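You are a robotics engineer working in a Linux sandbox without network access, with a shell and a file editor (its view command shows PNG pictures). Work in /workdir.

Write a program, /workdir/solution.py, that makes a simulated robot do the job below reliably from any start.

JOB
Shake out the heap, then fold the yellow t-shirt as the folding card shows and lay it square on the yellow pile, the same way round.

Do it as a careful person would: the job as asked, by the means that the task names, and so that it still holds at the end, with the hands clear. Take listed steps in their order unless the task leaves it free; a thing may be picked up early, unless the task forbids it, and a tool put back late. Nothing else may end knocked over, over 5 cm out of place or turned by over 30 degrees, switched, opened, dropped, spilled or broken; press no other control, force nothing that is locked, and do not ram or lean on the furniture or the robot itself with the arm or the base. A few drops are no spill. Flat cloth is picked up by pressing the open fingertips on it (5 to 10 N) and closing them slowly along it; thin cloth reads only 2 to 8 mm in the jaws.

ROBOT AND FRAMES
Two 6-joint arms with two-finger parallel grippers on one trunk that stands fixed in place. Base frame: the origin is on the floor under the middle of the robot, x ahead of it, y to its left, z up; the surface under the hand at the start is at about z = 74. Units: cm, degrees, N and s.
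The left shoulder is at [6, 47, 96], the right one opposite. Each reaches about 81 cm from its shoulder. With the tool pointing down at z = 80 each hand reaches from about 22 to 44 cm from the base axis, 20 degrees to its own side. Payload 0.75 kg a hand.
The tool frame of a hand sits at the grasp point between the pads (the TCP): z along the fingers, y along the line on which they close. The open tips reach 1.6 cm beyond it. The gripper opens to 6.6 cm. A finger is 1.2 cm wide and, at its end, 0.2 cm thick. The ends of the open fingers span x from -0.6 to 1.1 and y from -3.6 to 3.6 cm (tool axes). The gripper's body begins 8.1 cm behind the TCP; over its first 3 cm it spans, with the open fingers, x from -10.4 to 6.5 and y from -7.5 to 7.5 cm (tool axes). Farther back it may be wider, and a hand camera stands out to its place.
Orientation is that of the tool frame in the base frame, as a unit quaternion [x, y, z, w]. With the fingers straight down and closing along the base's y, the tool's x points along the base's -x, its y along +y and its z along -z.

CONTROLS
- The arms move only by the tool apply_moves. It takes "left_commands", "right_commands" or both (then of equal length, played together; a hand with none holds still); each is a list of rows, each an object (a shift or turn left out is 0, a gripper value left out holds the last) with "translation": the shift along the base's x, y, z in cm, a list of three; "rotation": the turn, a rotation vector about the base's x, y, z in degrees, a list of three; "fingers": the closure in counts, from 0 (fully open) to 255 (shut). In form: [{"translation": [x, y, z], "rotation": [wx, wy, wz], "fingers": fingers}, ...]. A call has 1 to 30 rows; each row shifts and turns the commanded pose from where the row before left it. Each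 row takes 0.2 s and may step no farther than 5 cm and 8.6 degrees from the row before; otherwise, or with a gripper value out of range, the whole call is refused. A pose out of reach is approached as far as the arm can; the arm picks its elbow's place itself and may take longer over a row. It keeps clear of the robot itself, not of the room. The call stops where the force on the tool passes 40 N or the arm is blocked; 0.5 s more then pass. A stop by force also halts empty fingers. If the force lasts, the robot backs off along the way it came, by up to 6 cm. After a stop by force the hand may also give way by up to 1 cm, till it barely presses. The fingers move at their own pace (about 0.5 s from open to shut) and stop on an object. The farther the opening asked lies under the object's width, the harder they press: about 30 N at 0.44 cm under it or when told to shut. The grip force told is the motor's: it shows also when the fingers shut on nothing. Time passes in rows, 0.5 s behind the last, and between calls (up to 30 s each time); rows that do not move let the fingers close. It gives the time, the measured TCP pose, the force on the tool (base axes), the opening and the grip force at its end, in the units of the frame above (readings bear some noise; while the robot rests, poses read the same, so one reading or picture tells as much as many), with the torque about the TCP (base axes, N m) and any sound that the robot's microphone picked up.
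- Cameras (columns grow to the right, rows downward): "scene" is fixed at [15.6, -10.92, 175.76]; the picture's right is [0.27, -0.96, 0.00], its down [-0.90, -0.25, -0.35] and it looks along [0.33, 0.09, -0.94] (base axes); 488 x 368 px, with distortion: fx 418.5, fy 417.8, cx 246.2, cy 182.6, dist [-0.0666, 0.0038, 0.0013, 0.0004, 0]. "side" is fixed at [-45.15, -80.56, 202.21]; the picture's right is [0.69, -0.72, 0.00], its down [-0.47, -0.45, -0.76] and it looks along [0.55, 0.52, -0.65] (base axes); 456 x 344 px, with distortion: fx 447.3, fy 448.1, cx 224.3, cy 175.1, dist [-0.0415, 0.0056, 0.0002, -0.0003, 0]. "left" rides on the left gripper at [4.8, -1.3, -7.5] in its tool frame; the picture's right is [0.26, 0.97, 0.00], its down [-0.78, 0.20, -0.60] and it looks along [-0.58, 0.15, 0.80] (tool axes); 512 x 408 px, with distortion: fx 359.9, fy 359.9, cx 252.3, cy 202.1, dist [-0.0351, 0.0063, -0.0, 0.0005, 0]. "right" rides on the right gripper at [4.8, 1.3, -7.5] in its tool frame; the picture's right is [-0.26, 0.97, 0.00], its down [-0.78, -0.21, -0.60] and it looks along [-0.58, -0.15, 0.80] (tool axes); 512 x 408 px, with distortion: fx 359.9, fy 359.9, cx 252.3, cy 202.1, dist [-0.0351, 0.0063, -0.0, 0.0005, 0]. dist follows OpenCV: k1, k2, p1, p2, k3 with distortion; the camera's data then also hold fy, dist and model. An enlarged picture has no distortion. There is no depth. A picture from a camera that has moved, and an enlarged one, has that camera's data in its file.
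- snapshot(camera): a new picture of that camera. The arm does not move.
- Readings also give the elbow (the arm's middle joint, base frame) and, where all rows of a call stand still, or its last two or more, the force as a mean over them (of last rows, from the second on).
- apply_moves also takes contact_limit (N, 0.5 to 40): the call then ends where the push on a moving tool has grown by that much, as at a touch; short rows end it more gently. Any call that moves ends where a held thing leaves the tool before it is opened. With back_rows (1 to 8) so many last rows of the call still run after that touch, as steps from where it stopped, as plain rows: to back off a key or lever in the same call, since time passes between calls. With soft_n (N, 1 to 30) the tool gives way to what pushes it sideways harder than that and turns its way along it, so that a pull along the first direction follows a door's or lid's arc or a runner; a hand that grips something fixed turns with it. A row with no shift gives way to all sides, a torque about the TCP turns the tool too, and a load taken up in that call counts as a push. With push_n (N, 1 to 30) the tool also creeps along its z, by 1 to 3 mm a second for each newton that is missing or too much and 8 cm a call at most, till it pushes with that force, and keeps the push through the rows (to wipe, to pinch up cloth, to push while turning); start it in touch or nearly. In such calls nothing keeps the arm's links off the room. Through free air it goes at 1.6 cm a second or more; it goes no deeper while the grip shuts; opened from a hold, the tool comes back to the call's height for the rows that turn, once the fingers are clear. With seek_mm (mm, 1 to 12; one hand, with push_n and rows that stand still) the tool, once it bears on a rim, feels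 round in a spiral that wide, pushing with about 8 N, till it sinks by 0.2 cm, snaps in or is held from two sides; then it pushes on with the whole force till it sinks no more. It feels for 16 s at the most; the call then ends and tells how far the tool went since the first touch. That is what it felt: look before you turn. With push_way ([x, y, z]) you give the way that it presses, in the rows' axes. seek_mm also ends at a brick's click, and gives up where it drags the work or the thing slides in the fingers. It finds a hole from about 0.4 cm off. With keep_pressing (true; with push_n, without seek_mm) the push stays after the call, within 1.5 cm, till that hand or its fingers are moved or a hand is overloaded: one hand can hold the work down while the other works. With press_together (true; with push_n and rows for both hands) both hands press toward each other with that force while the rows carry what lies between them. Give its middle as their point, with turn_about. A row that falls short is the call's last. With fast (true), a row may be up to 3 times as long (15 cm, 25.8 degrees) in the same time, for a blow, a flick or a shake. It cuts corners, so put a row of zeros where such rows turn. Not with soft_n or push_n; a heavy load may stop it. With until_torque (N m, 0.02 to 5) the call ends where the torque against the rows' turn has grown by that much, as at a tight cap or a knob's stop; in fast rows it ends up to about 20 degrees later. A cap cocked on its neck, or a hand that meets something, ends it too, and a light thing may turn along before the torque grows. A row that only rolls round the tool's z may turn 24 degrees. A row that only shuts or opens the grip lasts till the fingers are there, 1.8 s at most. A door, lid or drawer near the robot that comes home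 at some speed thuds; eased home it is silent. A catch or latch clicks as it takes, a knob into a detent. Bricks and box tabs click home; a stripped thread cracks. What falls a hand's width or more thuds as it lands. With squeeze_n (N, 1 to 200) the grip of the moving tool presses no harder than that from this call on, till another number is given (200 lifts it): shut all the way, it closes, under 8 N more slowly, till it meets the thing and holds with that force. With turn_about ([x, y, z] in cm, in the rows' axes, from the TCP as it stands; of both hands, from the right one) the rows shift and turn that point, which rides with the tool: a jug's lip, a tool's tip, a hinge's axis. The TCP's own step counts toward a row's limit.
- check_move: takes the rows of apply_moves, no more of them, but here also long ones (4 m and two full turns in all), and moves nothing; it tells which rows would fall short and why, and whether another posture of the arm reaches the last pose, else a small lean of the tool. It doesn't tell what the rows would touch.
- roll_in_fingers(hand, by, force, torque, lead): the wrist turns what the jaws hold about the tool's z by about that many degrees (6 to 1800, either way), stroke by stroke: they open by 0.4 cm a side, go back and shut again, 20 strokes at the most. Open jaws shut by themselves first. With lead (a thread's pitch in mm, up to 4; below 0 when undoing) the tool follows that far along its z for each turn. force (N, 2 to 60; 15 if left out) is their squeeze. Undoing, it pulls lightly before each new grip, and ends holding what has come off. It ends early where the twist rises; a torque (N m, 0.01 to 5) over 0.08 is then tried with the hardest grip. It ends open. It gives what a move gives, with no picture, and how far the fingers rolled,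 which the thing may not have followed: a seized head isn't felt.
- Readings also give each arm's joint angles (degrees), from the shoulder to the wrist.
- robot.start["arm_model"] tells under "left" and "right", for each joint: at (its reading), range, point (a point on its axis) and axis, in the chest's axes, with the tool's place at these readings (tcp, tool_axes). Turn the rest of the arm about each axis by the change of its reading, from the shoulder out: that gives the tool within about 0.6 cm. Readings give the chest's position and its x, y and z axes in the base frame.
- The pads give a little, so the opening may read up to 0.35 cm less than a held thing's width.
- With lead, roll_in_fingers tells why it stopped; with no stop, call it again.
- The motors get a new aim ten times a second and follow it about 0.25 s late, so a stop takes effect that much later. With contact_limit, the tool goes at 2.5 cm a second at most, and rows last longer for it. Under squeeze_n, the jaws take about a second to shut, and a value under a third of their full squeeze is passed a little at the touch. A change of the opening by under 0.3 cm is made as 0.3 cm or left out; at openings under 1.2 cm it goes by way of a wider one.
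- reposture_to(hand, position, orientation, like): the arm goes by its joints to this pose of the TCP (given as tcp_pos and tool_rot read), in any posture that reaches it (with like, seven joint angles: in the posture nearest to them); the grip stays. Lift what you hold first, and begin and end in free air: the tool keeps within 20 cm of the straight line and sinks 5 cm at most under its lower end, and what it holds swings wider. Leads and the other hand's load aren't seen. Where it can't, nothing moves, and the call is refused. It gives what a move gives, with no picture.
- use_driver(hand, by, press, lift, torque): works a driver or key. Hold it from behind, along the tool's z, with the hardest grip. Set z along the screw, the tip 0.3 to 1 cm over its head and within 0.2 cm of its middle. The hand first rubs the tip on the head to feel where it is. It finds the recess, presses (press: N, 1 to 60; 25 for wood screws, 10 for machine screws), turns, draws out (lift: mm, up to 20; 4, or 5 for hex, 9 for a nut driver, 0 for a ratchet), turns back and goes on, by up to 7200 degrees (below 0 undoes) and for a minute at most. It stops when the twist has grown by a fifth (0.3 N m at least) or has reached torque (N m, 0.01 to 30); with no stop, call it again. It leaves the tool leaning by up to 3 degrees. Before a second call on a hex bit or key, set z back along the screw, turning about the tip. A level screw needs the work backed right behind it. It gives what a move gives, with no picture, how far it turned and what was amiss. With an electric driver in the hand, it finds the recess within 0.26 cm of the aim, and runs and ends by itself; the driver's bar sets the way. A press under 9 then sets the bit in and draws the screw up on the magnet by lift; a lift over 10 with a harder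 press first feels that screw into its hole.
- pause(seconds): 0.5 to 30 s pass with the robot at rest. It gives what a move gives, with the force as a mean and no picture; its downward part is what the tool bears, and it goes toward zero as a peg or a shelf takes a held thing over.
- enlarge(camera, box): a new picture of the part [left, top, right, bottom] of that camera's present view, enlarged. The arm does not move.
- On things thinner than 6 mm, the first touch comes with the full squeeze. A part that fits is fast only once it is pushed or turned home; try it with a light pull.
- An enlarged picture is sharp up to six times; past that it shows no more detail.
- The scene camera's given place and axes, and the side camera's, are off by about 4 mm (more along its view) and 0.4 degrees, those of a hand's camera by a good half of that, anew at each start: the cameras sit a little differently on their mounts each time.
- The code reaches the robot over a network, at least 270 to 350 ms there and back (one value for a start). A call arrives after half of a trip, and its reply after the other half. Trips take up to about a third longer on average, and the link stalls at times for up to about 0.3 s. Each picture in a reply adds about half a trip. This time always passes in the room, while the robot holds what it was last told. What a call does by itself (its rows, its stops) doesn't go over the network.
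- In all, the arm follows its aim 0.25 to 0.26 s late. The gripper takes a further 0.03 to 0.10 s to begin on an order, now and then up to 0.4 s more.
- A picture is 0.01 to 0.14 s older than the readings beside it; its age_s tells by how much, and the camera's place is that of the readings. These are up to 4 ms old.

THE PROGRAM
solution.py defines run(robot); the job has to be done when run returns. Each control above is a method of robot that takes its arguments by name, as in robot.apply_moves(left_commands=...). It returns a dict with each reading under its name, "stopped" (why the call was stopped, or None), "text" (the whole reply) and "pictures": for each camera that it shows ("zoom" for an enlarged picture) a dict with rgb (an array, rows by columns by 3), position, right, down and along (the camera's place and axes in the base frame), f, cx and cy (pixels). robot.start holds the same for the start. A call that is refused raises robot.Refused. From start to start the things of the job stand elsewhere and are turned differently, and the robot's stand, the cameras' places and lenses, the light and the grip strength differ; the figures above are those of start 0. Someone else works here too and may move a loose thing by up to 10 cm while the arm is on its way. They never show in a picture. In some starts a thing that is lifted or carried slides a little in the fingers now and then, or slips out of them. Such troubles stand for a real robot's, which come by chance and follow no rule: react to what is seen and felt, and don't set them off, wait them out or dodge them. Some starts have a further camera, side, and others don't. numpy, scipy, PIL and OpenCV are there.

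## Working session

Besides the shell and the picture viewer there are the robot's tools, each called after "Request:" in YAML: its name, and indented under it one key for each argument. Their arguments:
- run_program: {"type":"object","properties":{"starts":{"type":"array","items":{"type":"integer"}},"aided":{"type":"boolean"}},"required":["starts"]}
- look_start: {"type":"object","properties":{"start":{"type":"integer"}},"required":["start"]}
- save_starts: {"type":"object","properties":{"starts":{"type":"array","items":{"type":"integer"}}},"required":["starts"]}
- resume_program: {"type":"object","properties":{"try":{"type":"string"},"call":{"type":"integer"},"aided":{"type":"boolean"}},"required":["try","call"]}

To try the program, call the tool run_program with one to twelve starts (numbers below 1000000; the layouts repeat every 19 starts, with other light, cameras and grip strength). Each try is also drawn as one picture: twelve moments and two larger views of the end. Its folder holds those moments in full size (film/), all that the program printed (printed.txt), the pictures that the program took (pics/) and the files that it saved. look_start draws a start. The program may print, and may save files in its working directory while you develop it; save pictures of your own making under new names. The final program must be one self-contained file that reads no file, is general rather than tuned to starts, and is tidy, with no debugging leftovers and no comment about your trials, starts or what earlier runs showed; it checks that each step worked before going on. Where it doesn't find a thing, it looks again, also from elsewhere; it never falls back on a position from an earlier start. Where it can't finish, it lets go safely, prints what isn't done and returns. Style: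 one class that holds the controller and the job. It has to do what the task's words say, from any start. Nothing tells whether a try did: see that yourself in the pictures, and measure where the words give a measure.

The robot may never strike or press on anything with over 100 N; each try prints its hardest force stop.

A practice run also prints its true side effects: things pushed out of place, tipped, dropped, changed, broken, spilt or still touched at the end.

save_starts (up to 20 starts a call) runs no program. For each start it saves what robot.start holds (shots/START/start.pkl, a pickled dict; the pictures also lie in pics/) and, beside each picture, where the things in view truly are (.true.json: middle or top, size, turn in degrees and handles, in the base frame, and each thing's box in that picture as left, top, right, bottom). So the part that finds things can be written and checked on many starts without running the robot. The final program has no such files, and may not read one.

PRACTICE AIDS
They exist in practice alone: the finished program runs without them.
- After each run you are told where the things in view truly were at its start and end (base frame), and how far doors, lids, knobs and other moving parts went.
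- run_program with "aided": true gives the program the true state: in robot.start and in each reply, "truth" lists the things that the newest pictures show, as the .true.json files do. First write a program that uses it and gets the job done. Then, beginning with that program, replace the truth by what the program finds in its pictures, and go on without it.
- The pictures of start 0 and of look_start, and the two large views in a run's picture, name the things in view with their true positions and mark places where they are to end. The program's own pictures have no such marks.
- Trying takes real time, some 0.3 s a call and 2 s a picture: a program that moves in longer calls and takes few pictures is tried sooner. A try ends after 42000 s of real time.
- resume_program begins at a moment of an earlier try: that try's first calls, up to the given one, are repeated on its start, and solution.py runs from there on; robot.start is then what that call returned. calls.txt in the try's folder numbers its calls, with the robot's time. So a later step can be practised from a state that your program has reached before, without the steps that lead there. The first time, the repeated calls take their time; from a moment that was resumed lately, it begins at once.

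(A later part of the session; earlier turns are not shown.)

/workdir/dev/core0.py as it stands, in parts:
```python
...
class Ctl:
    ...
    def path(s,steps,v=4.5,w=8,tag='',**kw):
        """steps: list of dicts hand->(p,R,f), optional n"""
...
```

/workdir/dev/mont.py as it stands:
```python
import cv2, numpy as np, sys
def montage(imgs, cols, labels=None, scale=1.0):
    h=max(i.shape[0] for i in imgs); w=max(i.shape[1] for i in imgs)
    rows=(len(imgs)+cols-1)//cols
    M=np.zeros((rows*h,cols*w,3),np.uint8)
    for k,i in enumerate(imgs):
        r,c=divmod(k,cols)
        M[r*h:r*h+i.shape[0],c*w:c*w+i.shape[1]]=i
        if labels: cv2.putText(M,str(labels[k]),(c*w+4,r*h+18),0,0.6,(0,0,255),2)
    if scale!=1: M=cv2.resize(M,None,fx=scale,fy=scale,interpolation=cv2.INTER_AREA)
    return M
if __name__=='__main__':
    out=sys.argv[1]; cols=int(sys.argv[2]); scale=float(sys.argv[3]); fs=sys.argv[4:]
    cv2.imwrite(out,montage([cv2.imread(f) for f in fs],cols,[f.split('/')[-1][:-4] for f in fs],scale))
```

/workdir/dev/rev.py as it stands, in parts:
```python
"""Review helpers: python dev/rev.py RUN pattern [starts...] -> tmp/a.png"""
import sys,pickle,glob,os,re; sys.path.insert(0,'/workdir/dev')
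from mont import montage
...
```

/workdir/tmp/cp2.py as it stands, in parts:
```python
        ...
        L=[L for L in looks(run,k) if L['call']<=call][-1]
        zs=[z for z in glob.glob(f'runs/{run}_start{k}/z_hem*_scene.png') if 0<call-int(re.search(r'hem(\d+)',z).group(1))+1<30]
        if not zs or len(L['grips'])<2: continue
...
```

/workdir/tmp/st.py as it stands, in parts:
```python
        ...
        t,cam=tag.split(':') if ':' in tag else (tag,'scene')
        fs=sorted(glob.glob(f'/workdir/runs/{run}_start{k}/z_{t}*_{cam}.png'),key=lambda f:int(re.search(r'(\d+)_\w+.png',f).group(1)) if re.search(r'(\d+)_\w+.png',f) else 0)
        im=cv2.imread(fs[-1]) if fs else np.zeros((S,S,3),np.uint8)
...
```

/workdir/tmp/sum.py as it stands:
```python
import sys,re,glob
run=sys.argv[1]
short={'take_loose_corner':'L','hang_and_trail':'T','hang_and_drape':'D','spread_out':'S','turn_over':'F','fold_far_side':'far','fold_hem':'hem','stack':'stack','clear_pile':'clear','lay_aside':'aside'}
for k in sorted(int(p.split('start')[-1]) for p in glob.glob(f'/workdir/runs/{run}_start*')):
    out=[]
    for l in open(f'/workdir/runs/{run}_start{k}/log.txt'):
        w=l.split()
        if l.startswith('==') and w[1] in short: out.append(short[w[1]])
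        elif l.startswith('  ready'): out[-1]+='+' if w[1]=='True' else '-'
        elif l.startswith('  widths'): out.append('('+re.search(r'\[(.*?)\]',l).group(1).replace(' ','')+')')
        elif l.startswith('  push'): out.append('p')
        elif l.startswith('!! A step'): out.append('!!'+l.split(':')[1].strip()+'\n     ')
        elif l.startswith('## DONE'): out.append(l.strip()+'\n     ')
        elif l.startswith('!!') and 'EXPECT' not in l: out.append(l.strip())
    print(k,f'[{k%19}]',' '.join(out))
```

Request:
run_program:
  starts: [59,66,73,74,75,79,80,84,86,87,88,90]
  aided: true

```text
start 59: the program ran to its end; ended at 533 s after 243 calls; force stops 0; side effects: none; picture: runs/046_start59/film.png
truly, at the start (base frame, cm): yellow t-shirt middle [42.2, -2.9, 77.5], its own corners (two of the hem, then the upper outer ends) [[42.4, -9.4, 74.1], [39.8, -3.0, 74.1], [46.9, 6.6, 74.1], [46.7, -2.0, 74.1]], the middle of its top edge [44.8, -2.2, 81.6], 17% lying open; folded yellow t-shirt middle [51.1, 27.2, 77.1], turned -73.0 degrees; malachite box middle [33.5, -52.6, 75.7], turned -96.0 degrees; azurite box middle [42.7, -52.6, 75.7], turned -83.0 degrees; folded yellow t-shirt middle [52.0, 28.5, 75.0], turned -75.0 degrees
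truly, at the end (base frame, cm): yellow t-shirt middle [50.7, 27.7, 79.5], its own corners (two of the hem, then the upper outer ends) [[58.7, 31.8, 78.8], [63.0, 27.9, 79.2], [50.3, 31.4, 78.6], [53.2, 23.1, 79.5]], the middle of its top edge [60.7, 29.8, 79.7], 27% lying open; amethyst box middle [33.5, -62.8, 75.7], turned -85.0 degrees; malachite box middle [33.5, -52.6, 75.7], turned -96.0 degrees; brown carton left bottom flap middle [35.0, -78.5, 74.8], turned to 0.0 degrees (shut 90.0, open 0.0); pyrite box middle [42.7, -62.8, 75.7], turned -93.0 degrees; brown carton front bottom flap middle [34.6, -82.0, 74.2], turned to 0.0 degrees (shut 90.0, open 0.0); azurite box middle [42.7, -52.6, 75.7], turned -83.0 degrees; brown carton left wall middle [43.0, -78.5, 74.8], turned to 2.0 degrees (shut 90.0, open 0.0); brown carton middle [43.0, -82.0, 74.2], turned -90.0 degrees; brown carton left top flap middle [51.0, -78.5, 74.8], turned to 0.0 degrees (shut 90.0, open 0.0); brown carton back bottom flap middle [34.6, -96.0, 75.1], turned to 0.0 degrees (shut 90.0, open 0.0)
truly, parts that move: brown carton left bottom flap turns from 90 (shut) to 0 (open) degrees: 0 at the start, 0 to 0 on the way, 0 at the end; brown carton left wall turns from 90 (shut) to 0 (open) degrees: 2 at the start, 2 to 2 on the way, 2 at the end; brown carton left top flap turns from 90 (shut) to 0 (open) degrees: 0 at the start, 0 to 0 on the way, 0 at the end; brown carton back bottom flap turns from 90 (shut) to 0 (open) degrees: 0 at the start, 0 to 0 on the way, 0 at the end; brown carton front bottom flap turns from 90 (shut) to 0 (open) degrees: 0 at the start, 0 to 0 on the way, 0 at the end
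A step went wrong: the shirt stays rumpled.

start 66: the program ran to its end; ended at 438 s after 217 calls; force stops 0; side effects: none; picture: runs/046_start66/film.png
truly, at the start (base frame, cm): yellow t-shirt middle [48.5, -10.9, 77.5], its own corners (two of the hem, then the upper outer ends) [[50.7, -17.1, 74.1], [46.2, -11.8, 74.1], [50.0, -0.4, 74.1], [52.5, -8.7, 74.1]], the middle of its top edge [50.7, -9.4, 81.6], 17% lying open; folded yellow t-shirt middle [50.2, 18.7, 77.1], turned -83.0 degrees; folded yellow t-shirt middle [51.4, 19.7, 75.0], turned -86.0 degrees; malachite box middle [38.5, -57.6, 75.7], turned -96.0 degrees; azurite box middle [47.7, -57.6, 75.7], turned -83.0 degrees
truly, at the end (base frame, cm): yellow t-shirt middle [65.7, 21.8, 77.4], its own corners (two of the hem, then the upper outer ends) [[62.1, 27.5, 74.7], [64.1, 18.6, 74.3], [64.3, 16.9, 78.6], [65.4, 22.4, 74.3]], the middle of its top edge [63.8, 24.9, 74.2], 17% lying open; amethyst box middle [38.5, -67.8, 75.7], turned -85.0 degrees; malachite box middle [38.5, -57.6, 75.7], turned -96.0 degrees; brown carton left bottom flap middle [40.0, -83.5, 74.8], turned to 0.0 degrees (shut 90.0, open 0.0); pyrite box middle [47.7, -67.8, 75.7], turned -93.0 degrees; azurite box middle [47.7, -57.6, 75.7], turned -83.0 degrees; brown carton front bottom flap middle [39.6, -87.0, 74.2], turned to 0.0 degrees (shut 90.0, open 0.0); brown carton left wall middle [48.0, -83.5, 74.8], turned to 2.0 degrees (shut 90.0, open 0.0)
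truly, parts that move: brown carton left wall turns from 90 (shut) to 0 (open) degrees: 2 at the start, 2 to 2 on the way, 2 at the end; brown carton left top flap turns from 90 (shut) to 0 (open) degrees: 0 at the start, 0 to 0 on the way, 0 at the end; brown carton front top flap turns from 90 (shut) to 0 (open) degrees: 0 at the start, 0 to 0 on the way, 0 at the end; brown carton left bottom flap turns from 90 (shut) to 0 (open) degrees: 0 at the start, 0 to 0 on the way, 0 at the end; brown carton front bottom flap turns from 90 (shut) to 0 (open) degrees: 0 at the start, 0 to 0 on the way, 0 at the end
A step went wrong: the shirt does not lie square on the pile.

start 73: the program ran to its end; ended at 529 s after 238 calls; force stops 0; side effects: none; picture: runs/046_start73/film.png
truly, at the start (base frame, cm): yellow t-shirt middle [49.2, 9.1, 77.5], its own corners (two of the hem, then the upper outer ends) [[53.4, 4.1, 74.1], [47.3, 7.5, 74.1], [46.9, 19.4, 74.1], [52.1, 12.6, 74.1]], the middle of its top edge [50.8, 11.3, 81.6], 17% lying open; folded yellow t-shirt middle [44.1, 31.8, 77.1], turned -83.0 degrees; folded yellow t-shirt middle [45.3, 32.7, 75.0], turned -86.0 degrees
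truly, at the end (base frame, cm): yellow t-shirt middle [43.0, 31.7, 79.6], its own corners (two of the hem, then the upper outer ends) [[53.6, 37.5, 78.9], [57.0, 26.6, 78.8], [44.4, 33.6, 78.6], [42.8, 29.1, 79.8]], the middle of its top edge [53.9, 34.5, 79.5], 26% lying open; folding card middle [73.7, 20.7, 88.5], turned -101.0 degrees; folded yellow t-shirt middle [43.9, 32.3, 77.1], turned -81.0 degrees; folded yellow t-shirt middle [45.3, 32.2, 75.0], turned -84.0 degrees; brown carton left bottom flap middle [35.0, -68.5, 74.8], turned to 0.0 degrees (shut 90.0, open 0.0); brown carton front bottom flap middle [34.6, -72.0, 74.2], turned to 0.0 degrees (shut 90.0, open 0.0); amethyst box middle [33.5, -52.8, 75.7], turned -85.0 degrees; brown carton left wall middle [43.0, -68.5, 74.8], turned to 2.0 degrees (shut 90.0, open 0.0); brown carton back bottom flap middle [34.6, -86.0, 75.1], turned to 0.0 degrees (shut 90.0, open 0.0); brown carton middle [43.0, -72.0, 74.2], turned -90.0 degrees; pyrite box middle [42.7, -52.8, 75.7], turned -93.0 degrees; malachite box middle [33.5, -42.6, 75.7], turned -96.0 degrees; brown carton back wall middle [43.0, -86.0, 75.1], turned to 178.0 degrees (shut 90.0, open 0.0); brown carton left top flap middle [51.0, -68.5, 74.8], turned to 0.0 degrees (shut 90.0, open 0.0); azurite box middle [42.7, -42.6, 75.7], turned -83.0 degrees
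truly, parts that move: brown carton left wall turns from 90 (shut) to 0 (open) degrees: 2 at the start, 2 to 2 on the way, 2 at the end; brown carton back wall turns from 90 (shut) to 0 (open) degrees: 178 at the start, 178 to 178 on the way, 178 at the end; brown carton left top flap turns from 90 (shut) to 0 (open) degrees: 0 at the start, 0 to 0 on the way, 0 at the end; brown carton left bottom flap turns from 90 (shut) to 0 (open) degrees: 0 at the start, 0 to 0 on the way, 0 at the end; brown carton front bottom flap turns from 90 (shut) to 0 (open) degrees: 0 at the start, 0 to 0 on the way, 0 at the end; brown carton back bottom flap turns from 90 (shut) to 0 (open) degrees: 0 at the start, 0 to 0 on the way, 0 at the end
A step went wrong: the shirt stays rumpled.

start 74: the program ran to its end; ended at 339 s after 171 calls; force stops 0; side effects: none; picture: runs/046_start74/film.png
truly, at the start (base frame, cm): yellow t-shirt middle [39.3, -3.4, 77.5], its own corners (two of the hem, then the upper outer ends) [[41.0, -9.7, 74.1], [36.9, -4.0, 74.1], [41.8, 6.9, 74.1], [43.5, -1.5, 74.1]], the middle of its top edge [41.7, -2.1, 81.6], 17% lying open; folded yellow t-shirt middle [38.4, 34.9, 77.1], turned -100.0 degrees; folded yellow t-shirt middle [39.4, 34.5, 75.0], turned -103.0 degrees; malachite box middle [28.5, -47.6, 75.7], turned -96.0 degrees; azurite box middle [37.7, -47.6, 75.7], turned -83.0 degrees; folding card middle [69.3, 21.8, 88.5], turned -77.0 degrees
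truly, at the end (base frame, cm): yellow t-shirt middle [36.3, 37.1, 79.4], its own corners (two of the hem, then the upper outer ends) [[45.3, 40.6, 80.2], [47.7, 30.8, 78.7], [37.6, 38.0, 78.6], [37.7, 32.7, 79.8]], the middle of its top edge [47.7, 35.8, 78.3], 27% lying open; amethyst box middle [28.5, -57.8, 75.7], turned -85.0 degrees; brown carton left bottom flap middle [30.0, -73.5, 74.8], turned to 0.0 degrees (shut 90.0, open 0.0); brown carton front bottom flap middle [29.6, -77.0, 74.2], turned to 0.0 degrees (shut 90.0, open 0.0); pyrite box middle [37.7, -57.8, 75.7], turned -93.0 degrees; brown carton left wall middle [38.0, -73.5, 74.8], turned to 2.0 degrees (shut 90.0, open 0.0); malachite box middle [28.5, -47.6, 75.7], turned -96.0 degrees; brown carton middle [38.0, -77.0, 74.2], turned -90.0 degrees; azurite box middle [37.7, -47.6, 75.7], turned -83.0 degrees; brown carton back bottom flap middle [29.7, -91.0, 75.1], turned to 0.0 degrees (shut 90.0, open 0.0); brown carton left top flap middle [46.0, -73.5, 74.8], turned to 0.0 degrees (shut 90.0, open 0.0); brown carton front top flap middle [46.4, -77.0, 74.2], turned to 0.0 degrees (shut 90.0, open 0.0); folded yellow t-shirt middle [37.3, 35.0, 77.1], turned -88.0 degrees; brown carton back wall middle [38.0, -91.0, 75.1], turned to 178.0 degrees (shut 90.0, open 0.0); folded yellow t-shirt middle [38.2, 34.7, 75.0], turned -91.0 degrees
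truly, parts that move: brown carton left bottom flap turns from 90 (shut) to 0 (open) degrees: 0 at the start, 0 to 0 on the way, 0 at the end; brown carton left wall turns from 90 (shut) to 0 (open) degrees: 2 at the start, 2 to 2 on the way, 2 at the end; brown carton back bottom flap turns from 90 (shut) to 0 (open) degrees: 0 at the start, 0 to 0 on the way, 0 at the end; brown carton left top flap turns from 90 (shut) to 0 (open) degrees: 0 at the start, 0 to 0 on the way, 0 at the end; brown carton front top flap turns from 90 (shut) to 0 (open) degrees: 0 at the start, 0 to 0 on the way, 0 at the end; brown carton back wall turns from 90 (shut) to 0 (open) degrees: 178 at the start, 178 to 178 on the way, 178 at the end; brown carton front bottom flap turns from 90 (shut) to 0 (open) degrees: 0 at the start, 0 to 0 on the way, 0 at the end

start 75: the program ran to its end; ended at 415 s after 221 calls; force stops 0; side effects: none; picture: runs/046_start75/film.png
truly, at the start (base frame, cm): yellow t-shirt middle [39.7, 5.2, 77.5], its own corners (two of the hem, then the upper outer ends) [[42.9, -0.4, 74.1], [37.6, 4.0, 74.1], [39.4, 15.9, 74.1], [43.2, 8.1, 74.1]], the middle of its top edge [41.7, 7.1, 81.6], 17% lying open; folded yellow t-shirt middle [47.5, 33.4, 77.1], turned -112.0 degrees; folded yellow t-shirt middle [48.5, 33.7, 75.0], turned -115.0 degrees; azurite box middle [42.7, -42.6, 75.7], turned -83.0 degrees; malachite box middle [33.5, -42.6, 75.7], turned -96.0 degrees; folding card middle [77.1, 22.8, 88.5], turned -94.0 degrees; label feeder middle [58.6, -48.0, 77.7], turned -90.0 degrees
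truly, at the end (base frame, cm): yellow t-shirt middle [60.6, 30.1, 77.9], its own corners (two of the hem, then the upper outer ends) [[65.3, 32.8, 74.1], [56.7, 19.6, 74.1], [59.4, 29.6, 77.5], [62.3, 30.5, 77.7]], the middle of its top edge [64.0, 29.6, 74.2], 17% lying open; brown carton left bottom flap middle [35.0, -68.5, 74.8], turned to 0.0 degrees (shut 90.0, open 0.0); brown carton front bottom flap middle [34.6, -72.0, 74.2], turned to 0.0 degrees (shut 90.0, open 0.0); brown carton left wall middle [43.0, -68.5, 74.8], turned to 2.0 degrees (shut 90.0, open 0.0); brown carton middle [43.0, -72.0, 74.2], turned -90.0 degrees; brown carton back bottom flap middle [34.6, -86.0, 75.1], turned to 0.0 degrees (shut 90.0, open 0.0); malachite box middle [33.5, -42.6, 75.7], turned -96.0 degrees; brown carton back wall middle [43.0, -86.0, 75.1], turned to 178.0 degrees (shut 90.0, open 0.0); brown carton left top flap middle [51.0, -68.5, 74.8], turned to 0.0 degrees (shut 90.0, open 0.0); azurite box middle [42.7, -42.6, 75.7], turned -83.0 degrees
truly, parts that move: brown carton left bottom flap turns from 90 (shut) to 0 (open) degrees: 0 at the start, 0 to 0 on the way, 0 at the end; brown carton front bottom flap turns from 90 (shut) to 0 (open) degrees: 0 at the start, 0 to 0 on the way, 0 at the end; brown carton left wall turns from 90 (shut) to 0 (open) degrees: 2 at the start, 2 to 2 on the way, 2 at the end; brown carton back bottom flap turns from 90 (shut) to 0 (open) degrees: 0 at the start, 0 to 0 on the way, 0 at the end; brown carton back wall turns from 90 (shut) to 0 (open) degrees: 178 at the start, 178 to 178 on the way, 178 at the end; brown carton left top flap turns from 90 (shut) to 0 (open) degrees: 0 at the start, 0 to 0 on the way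, 0 at the end

start 79: the program ran to its end; ended at 511 s after 251 calls; force stops 1, the hardest at 40 N; side effects: club tee is still touched; picture: runs/046_start79/film.png
truly, at the start (base frame, cm): yellow t-shirt middle [44.9, -8.3, 77.5], its own corners (two of the hem, then the upper outer ends) [[47.4, -14.3, 74.1], [42.6, -9.3, 74.1], [45.9, 2.2, 74.1], [48.8, -5.9, 74.1]], the middle of its top edge [47.1, -6.7, 81.6], 17% lying open; folded yellow t-shirt middle [40.7, 22.7, 77.1], turned -85.0 degrees; folded yellow t-shirt middle [41.9, 23.6, 75.0], turned -87.0 degrees; malachite box middle [33.5, -52.6, 75.7], turned -96.0 degrees; azurite box middle [42.7, -52.6, 75.7], turned -83.0 degrees
truly, at the end (base frame, cm): yellow t-shirt middle [42.4, -10.2, 122.2], its own corners (two of the hem, then the upper outer ends) [[45.6, -11.3, 114.8], [43.6, -10.4, 98.8], [40.2, -4.8, 101.6], [44.7, -15.8, 134.8]], the middle of its top edge [49.7, -6.8, 122.2], 12% lying open
A step went wrong: a move was stopped (stopped in row 11 (left hand): the force on the tool passed its limit at 40 N (the readings are from after the stop); the commanded pose is now the measured one).
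A step went wrong: the shirt does not lie smooth and face up on the pile.

start 80: the program ran to its end; ended at 433 s after 182 calls; force stops 0; side effects: club tee is still touched; picture: runs/046_start80/film.png
truly, at the start (base frame, cm): yellow t-shirt middle [39.3, -1.8, 77.5], its own corners (two of the hem, then the upper outer ends) [[40.6, -8.1, 74.1], [36.9, -2.3, 74.1], [42.3, 8.4, 74.1], [43.6, -0.1, 74.1]], the middle of its top edge [41.7, -0.6, 81.6], 17% lying open; folded yellow t-shirt middle [37.4, 36.2, 77.1], turned -85.0 degrees; folded yellow t-shirt middle [38.6, 37.1, 75.0], turned -87.0 degrees; folding card middle [67.6, 3.0, 88.5], turned -74.0 degrees; azurite box middle [37.7, -47.6, 75.7], turned -83.0 degrees
truly, at the end (base frame, cm): yellow t-shirt middle [36.6, -9.6, 76.2], its own corners (two of the hem, then the upper outer ends) [[50.8, -12.3, 74.2], [33.0, -5.8, 76.8], [39.7, 3.8, 74.9], [25.8, -3.0, 74.1]], the middle of its top edge [38.7, -20.0, 76.2], 25% lying open; folding card middle [67.6, 3.0, 88.5], turned -74.0 degrees; folded yellow t-shirt middle [37.4, 36.2, 77.1], turned -85.0 degrees; folded yellow t-shirt middle [38.6, 37.1, 75.0], turned -87.0 degrees
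A step went wrong: the shirt stays rumpled.
A step went wrong: the shirt did not come to lie open.

start 84: the program ran to its end; ended at 505 s after 211 calls; force stops 0; side effects: none; picture: runs/046_start84/film.png
truly, at the start (base frame, cm): yellow t-shirt middle [35.3, -5.7, 77.5], its own corners (two of the hem, then the upper outer ends) [[36.0, -12.1, 74.1], [32.9, -5.9, 74.1], [39.3, 4.2, 74.1], [39.7, -4.4, 74.1]], the middle of its top edge [37.8, -4.7, 81.6], 17% lying open; folded yellow t-shirt middle [44.0, 32.8, 77.1], turned -76.0 degrees; folded yellow t-shirt middle [45.1, 34.1, 75.0], turned -79.0 degrees; folding card middle [75.4, 21.9, 88.5], turned -87.0 degrees
truly, at the end (base frame, cm): yellow t-shirt middle [35.6, -9.6, 74.9], its own corners (two of the hem, then the upper outer ends) [[53.2, -32.3, 74.2], [56.7, -1.3, 74.8], [22.9, -0.8, 75.2], [21.7, -29.2, 74.5]], the middle of its top edge [33.5, -3.6, 75.5], 63% lying open; folded yellow t-shirt middle [43.4, 33.9, 77.1], turned -75.0 degrees; folded yellow t-shirt middle [44.0, 33.8, 75.0], turned -79.0 degrees; amethyst box middle [28.5, -57.8, 75.7], turned -85.0 degrees; brown carton left bottom flap middle [30.0, -73.5, 74.8], turned to 0.0 degrees (shut 90.0, open 0.0); brown carton front bottom flap middle [29.6, -77.0, 74.2], turned to 0.0 degrees (shut 90.0, open 0.0); pyrite box middle [37.7, -57.8, 75.7], turned -93.0 degrees; brown carton left wall middle [38.0, -73.5, 74.8], turned to 2.0 degrees (shut 90.0, open 0.0); malachite box middle [28.5, -47.6, 75.7], turned -96.0 degrees; brown carton middle [38.0, -77.0, 74.2], turned -90.0 degrees; azurite box middle [37.7, -47.6, 75.7], turned -83.0 degrees; brown carton back bottom flap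 middle [29.7, -91.0, 75.1], turned to 0.0 degrees (shut 90.0, open 0.0); brown carton left top flap middle [46.0, -73.5, 74.8], turned to 0.0 degrees (shut 90.0, open 0.0); brown carton front top flap middle [46.4, -77.0, 74.2], turned to 0.0 degrees (shut 90.0, open 0.0); brown carton back wall middle [38.0, -91.0, 75.1], turned to 178.0 degrees (shut 90.0, open 0.0)
truly, parts that move: brown carton left bottom flap turns from 90 (shut) to 0 (open) degrees: 0 at the start, 0 to 0 on the way, 0 at the end; brown carton front bottom flap turns from 90 (shut) to 0 (open) degrees: 0 at the start, 0 to 0 on the way, 0 at the end; brown carton left wall turns from 90 (shut) to 0 (open) degrees: 2 at the start, 2 to 2 on the way, 2 at the end; brown carton back bottom flap turns from 90 (shut) to 0 (open) degrees: 0 at the start, 0 to 0 on the way, 0 at the end; brown carton left top flap turns from 90 (shut) to 0 (open) degrees: 0 at the start, 0 to 0 on the way, 0 at the end; brown carton front top flap turns from 90 (shut) to 0 (open) degrees: 0 at the start, 0 to 0 on the way, 0 at the end; brown carton back wall turns from 90 (shut) to 0 (open) degrees: 178 at the start, 178 to 178 on the way, 178 at the end
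A step went wrong: the shirt slipped from the fingers.

start 86: the program ran to its end; ended at 409 s after 197 calls; force stops 0; side effects: none; picture: runs/046_start86/film.png
truly, at the start (base frame, cm): yellow t-shirt middle [38.4, -1.9, 77.5], its own corners (two of the hem, then the upper outer ends) [[41.9, -7.4, 74.1], [36.3, -3.2, 74.1], [37.5, 8.7, 74.1], [41.8, 1.2, 74.1]], the middle of its top edge [40.3, 0.1, 81.6], 17% lying open; folded yellow t-shirt middle [46.0, 30.7, 77.1], turned -66.0 degrees; folded yellow t-shirt middle [46.7, 31.5, 75.0], turned -68.0 degrees; malachite box middle [28.5, -47.6, 75.7], turned -96.0 degrees; azurite box middle [37.7, -47.6, 75.7], turned -83.0 degrees
truly, at the end (base frame, cm): yellow t-shirt middle [64.0, 28.2, 77.9], its own corners (two of the hem, then the upper outer ends) [[63.5, 35.7, 74.7], [65.1, 21.9, 74.1], [63.2, 26.7, 79.3], [64.0, 27.0, 74.8]], the middle of its top edge [62.7, 33.7, 74.2], 14% lying open; amethyst box middle [28.5, -57.8, 75.7], turned -85.0 degrees; brown carton left bottom flap middle [30.0, -73.5, 74.8], turned to 0.0 degrees (shut 90.0, open 0.0); brown carton front bottom flap middle [29.6, -77.0, 74.2], turned to 0.0 degrees (shut 90.0, open 0.0); pyrite box middle [37.7, -57.8, 75.7], turned -93.0 degrees; brown carton left wall middle [38.0, -73.5, 74.8], turned to 2.0 degrees (shut 90.0, open 0.0); malachite box middle [28.5, -47.6, 75.7], turned -96.0 degrees; brown carton middle [38.0, -77.0, 74.2], turned -90.0 degrees; azurite box middle [37.7, -47.6, 75.7], turned -83.0 degrees; brown carton back bottom flap middle [29.6, -91.0, 75.1], turned to 0.0 degrees (shut 90.0, open 0.0); brown carton left top flap middle [46.0, -73.5, 74.8],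 turned to 0.0 degrees (shut 90.0, open 0.0); brown carton front top flap middle [46.4, -77.0, 74.2], turned to 0.0 degrees (shut 90.0, open 0.0); brown carton back wall middle [38.0, -91.0, 75.1], turned to 178.0 degrees (shut 90.0, open 0.0)
truly, parts that move: brown carton left bottom flap turns from 90 (shut) to 0 (open) degrees: 0 at the start, 0 to 0 on the way, 0 at the end; brown carton left wall turns from 90 (shut) to 0 (open) degrees: 2 at the start, 2 to 2 on the way, 2 at the end; brown carton left top flap turns from 90 (shut) to 0 (open) degrees: 0 at the start, 0 to 0 on the way, 0 at the end; brown carton back bottom flap turns from 90 (shut) to 0 (open) degrees: 0 at the start, 0 to 0 on the way, 0 at the end; brown carton front top flap turns from 90 (shut) to 0 (open) degrees: 0 at the start, 0 to 0 on the way, 0 at the end; brown carton back wall turns from 90 (shut) to 0 (open) degrees: 178 at the start, 178 to 178 on the way, 178 at the end; brown carton front bottom flap turns from 90 (shut) to 0 (open) degrees: 0 at the start, 0 to 0 on the way, 0 at the end

start 87: the program ran to its end; ended at 498 s after 213 calls; force stops 0; side effects: club tee is still touched; picture: runs/046_start87/film.png
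truly, at the start (base frame, cm): yellow t-shirt middle [46.3, -10.3, 77.5], its own corners (two of the hem, then the upper outer ends) [[48.3, -16.5, 74.1], [44.0, -11.0, 74.1], [48.2, 0.2, 74.1], [50.4, -8.1, 74.1]], the middle of its top edge [48.6, -8.8, 81.6], 17% lying open; folded yellow t-shirt middle [44.8, 21.5, 77.1], turned -81.0 degrees; folded yellow t-shirt middle [46.0, 22.7, 75.0], turned -84.0 degrees; malachite box middle [33.5, -62.6, 75.7], turned -96.0 degrees; azurite box middle [42.7, -62.6, 75.7], turned -83.0 degrees; folding card middle [76.3, 7.4, 88.5], turned -70.0 degrees
truly, at the end (base frame, cm): yellow t-shirt middle [69.6, -18.3, 102.0], its own corners (two of the hem, then the upper outer ends) [[63.3, 3.6, 121.0], [58.3, 4.0, 90.6], [68.1, -30.1, 77.5], [79.6, -30.4, 106.7]], the middle of its top edge [74.5, -38.0, 104.1], 22% lying open; folding card middle [76.3, 7.4, 88.5], turned -70.0 degrees
A step went wrong: the shirt did not come to lie flat.

start 88: the program ran to its end; ended at 420 s after 164 calls; force stops 0; side effects: club tee is still touched; picture: runs/046_start88/film.png
truly, at the start (base frame, cm): yellow t-shirt middle [43.2, 12.0, 77.5], its own corners (two of the hem, then the upper outer ends) [[46.9, 6.6, 74.1], [41.2, 10.6, 74.1], [42.0, 22.5, 74.1], [46.5, 15.2, 74.1]], the middle of its top edge [45.0, 14.0, 81.6], 17% lying open; folded yellow t-shirt middle [39.4, 39.2, 77.1], turned -90.0 degrees; folded yellow t-shirt middle [40.3, 39.5, 75.0], turned -93.0 degrees; folding card middle [70.9, 28.2, 88.5], turned -97.0 degrees; malachite box middle [28.5, -37.6, 75.7], turned -96.0 degrees; azurite box middle [37.7, -37.6, 75.7], turned -83.0 degrees
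truly, at the end (base frame, cm): yellow t-shirt middle [47.8, -3.4, 112.4], its own corners (two of the hem, then the upper outer ends) [[49.1, -28.8, 123.1], [51.6, -11.1, 97.7], [50.5, 21.5, 117.3], [47.0, -11.6, 93.0]], the middle of its top edge [49.3, 12.6, 108.2], 20% lying open
truly, parts that move: brown carton left bottom flap turns from 90 (shut) to 0 (open) degrees: 0 at the start, 0 to 0 on the way, 0 at the end; brown carton left wall turns from 90 (shut) to 0 (open) degrees: 2 at the start, 2 to 2 on the way, 2 at the end; brown carton left top flap turns from 90 (shut) to 0 (open) degrees: 0 at the start, 0 to 0 on the way, 0 at the end; brown carton front top flap turns from 90 (shut) to 0 (open) degrees: 0 at the start, 0 to 0 on the way, 0 at the end
A step went wrong: a hand did not get where it was sent.
A step went wrong: a hand did not get where it was sent.

start 90: the program ran to its end; ended at 452 s after 199 calls; force stops 0; side effects: club tee is still touched; picture: runs/046_start90/film.png
truly, at the start (base frame, cm): yellow t-shirt middle [48.4, -2.7, 77.5], its own corners (two of the hem, then the upper outer ends) [[52.3, -7.9, 74.1], [46.4, -4.1, 74.1], [46.8, 7.8, 74.1], [51.5, 0.6, 74.1]], the middle of its top edge [50.1, -0.6, 81.6], 17% lying open; folded yellow t-shirt middle [46.1, 20.3, 77.1], turned -83.0 degrees; folded yellow t-shirt middle [47.3, 21.4, 75.0], turned -85.0 degrees; malachite box middle [38.5, -57.6, 75.7], turned -96.0 degrees; azurite box middle [47.7, -57.6, 75.7], turned -83.0 degrees
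truly, at the end (base frame, cm): yellow t-shirt middle [42.5, -10.4, 107.3], its own corners (two of the hem, then the upper outer ends) [[37.0, -11.4, 104.7], [40.1, -12.6, 130.1], [39.7, -10.0, 101.9], [44.3, -14.7, 83.2]], the middle of its top edge [42.4, 0.3, 93.9], 14% lying open
truly, parts that move: brown carton left bottom flap turns from 90 (shut) to 0 (open) degrees: 0 at the start, 0 to 0 on the way, 0 at the end; brown carton front bottom flap turns from 90 (shut) to 0 (open) degrees: 0 at the start, 0 to 0 on the way, 0 at the end; brown carton left wall turns from 90 (shut) to 0 (open) degrees: 2 at the start, 2 to 2 on the way, 2 at the end; brown carton left top flap turns from 90 (shut) to 0 (open) degrees: 0 at the start, 0 to 0 on the way, 0 at the end
A step went wrong: the fingers did not catch the cloth.
```

```bash
cd /workdir && python tmp/sum.py 046 | cut -c1-420; for k in 59 66 73 74 75 79 86; do echo $k $(grep TRUTH runs/046_start$k/log.txt | grep -o "'top_z': [0-9.]*" | cut -c9-); done
```

```text
59 [2] L (0.7) T (0.31) D (0.31) S F (0.36,0.2)- F (0.22,0.25)- !!the shirt stays rumpled.
      L (0.45) T (0.22) D (0.28) S F (0.28,0.39)+ F (0.28,0.48)+ far (0.2,0.42) hem (0.62,0.64) p p stack (0.34,0.78) (0.5) p ## DONE wall 7198 pile off 1.3
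      !! TIME UP
66 [9] L (0.73) T (0.23) D (0.34) S p F (0.31,0.23)- F (0.18,0.21)+ far (0.23,0.36) hem (0.34,0.34) p p stack (0.68,0.83) !!the shirt does not lie square on the pile.
      p p p p ## DONE wall 4077 pile off 1.8
     
73 [16] L (0.47) aside (0.55) T (0.47) D (0.3) S F (0.23,0.25)- F (0.2,0.23)- !!the shirt stays rumpled.
      L (0.42) T (0.65) D (0.28) S F (0.3,0.5)+ F (0.38,0.23)+ far (0.2,0.4) hem (0.35,0.4) p stack (0.65,0.7) p ## DONE wall 7136 pile off 0.6
      !! TIME UP
74 [17] L (0.48) T (0.35) D (0.38) S F (0.48,0.22)+ F (0.29,0.26)+ far (0.19,0.26) hem (0.32,0.77) p stack (0.83,0.83) p ## DONE wall 4367 pile off 0.9
     
75 [18] L (0.42) T (0.4) D (0.4) S F (0.29,0.22)- F (0.4,0.24)+ far (0.37,0.44) hem (0.4,0.75) p p stack (0.84,0.48) p ## DONE wall 4720 pile off 2.1
     
79 [3] L (0.47) T (0.29) D (0.34) S p F !!a move was stopped (stopped in row 11 (left hand)
      L (0.34) T (0.26) D (0.41) T (0.22) D (0.34) S F (0.23,0.36)+ far (0.43,0.37) hem (0.35,0.48) p stack (0.62,0.72) !!the shirt does not lie smooth and face up on the pile.
      clear (0.22) aside L (0.43) T !! TIME UP
80 [4] L (0.7) T (0.32) D (0.41) S F (0.49,0.27)- F (0.38,0.31)- !!the shirt stays rumpled.
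      L (0.34) T (0.32) D (0.23) S (0.65) T (0.49) D (0.22) S (0.23) S (0.34) !!the shirt did not come to lie open.
      aside !! TIME UP
84 [8] L (0.72) T (0.62) D (0.36) S F (0.32,0.22)+ F (0.32,0.22)+ F (0.24,0.24)+ F (0.22,0.24)+ far (0.3,0.22) hem (0.36,0.32) p p stack (0.84,0.86) !!the shirt slipped from the fingers.
      aside clear (0.4) aside p p L (0.24) T (0.32) D (0.32) S !! TIME UP
86 [10] L (0.61) T (0.65) D (0.4) S F (0.25,0.29)+ F (0.36,0.25)+ far (0.4,0.32) hem (0.4,0.4) p p stack (0.65,0.83) p p ## DONE wall 4321 pile off 5.1
     
87 [11] L (0.69) T (0.59) D (0.4) S p F (0.23,0.23)+ F (0.36,0.25)+ F (0.23,0.27)- F (0.19,0.23)+ !!the shirt did not come to lie flat.
      L (0.32) T (0.21) D (0.32) S F (0.25,0.27)+ F (0.19,0.25)+ F (0.46,0.25)+ F (0.23,0.29) !! TIME UP
88 [12] L (0.55) aside (0.62) T (0.75) D (0.22) S (0.18) S !!a hand did not get where it was sent.
      aside L (0.73) T (0.55) D (0.42) S (0.22) S (0.62) T (0.31) D (0.2) S !!a hand did not get where it was sent.
      aside L (0.35) T (0.7) D !! TIME UP
90 [14] L (0.65) T (0.34) D (0.31) S p F (0.17,0.24)- F (0.17,0.24)+ far (0.31,0.34) hem (0.82,0.71) p p stack (0.34,0.71) (0.27) (0.2) !!the fingers did not catch the cloth.
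      aside L (0.37) T (0.44) D (0.34) S (0.37) T T !! TIME UP
59 83.5 83.2 82.4 82.4
66 83.2 83.2 83.0 83.0 82.9 83.0 82.9
73 82.7 82.7 82.5 82.5 82.6
74 82.3 82.0 81.8 81.8 81.8
75 82.4 82.4 82.3 82.3 82.3 82.5 85.3
79 83.5
86 83.2 83.1 82.6 82.6 82.5 82.5 83.6
```

```bash
cd /workdir && cat > tmp/br.py <<'E'
import sys; sys.path.insert(0,'/workdir/dev')
from rev import *
run,cam=sys.argv[1:3]; ims=[];lab=[]; S=270
num=lambda f:int(re.search(r'(\d+)_\w+.png',f).group(1))
for k in map(int,sys.argv[3:]):
    fs=sorted(glob.glob(f'runs/{run}_start{k}/z_brush*_{cam}.png'),key=num); st=[f for f in sorted(glob.glob(f'runs/{run}_start{k}/z_stack*_{cam}.png'),key=num) if not fs or num(f)<num(fs[0])][-1:]
    hem=sorted(glob.glob(f'runs/{run}_start{k}/z_hem*_scene.png'),key=num)[-1:]
    side=[f.replace('scene','side') for f in (st+fs)[:3][::2]]
    for f in (hem+(st+fs+[None]*4)[:4]+side+[None])[:7]:
        o=np.zeros((205,S,3),np.uint8)
        if f: im=cv2.imread(f); s=S/max(im.shape[:2]); im=cv2.resize(im,None,fx=s,fy=s,interpolation=cv2.INTER_AREA)[:205]; o[:im.shape[0],:im.shape[1]]=im
        ims.append(o); lab.append(f'{k} '+(f.split('z_')[-1][:-4] if f else ''))
cv2.imwrite('tmp/a.png',montage(ims,7,lab,1))
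E
python tmp/br.py 046 scene 59 66 73 74 75 86 79 && echo ok
```

```text
ok
```

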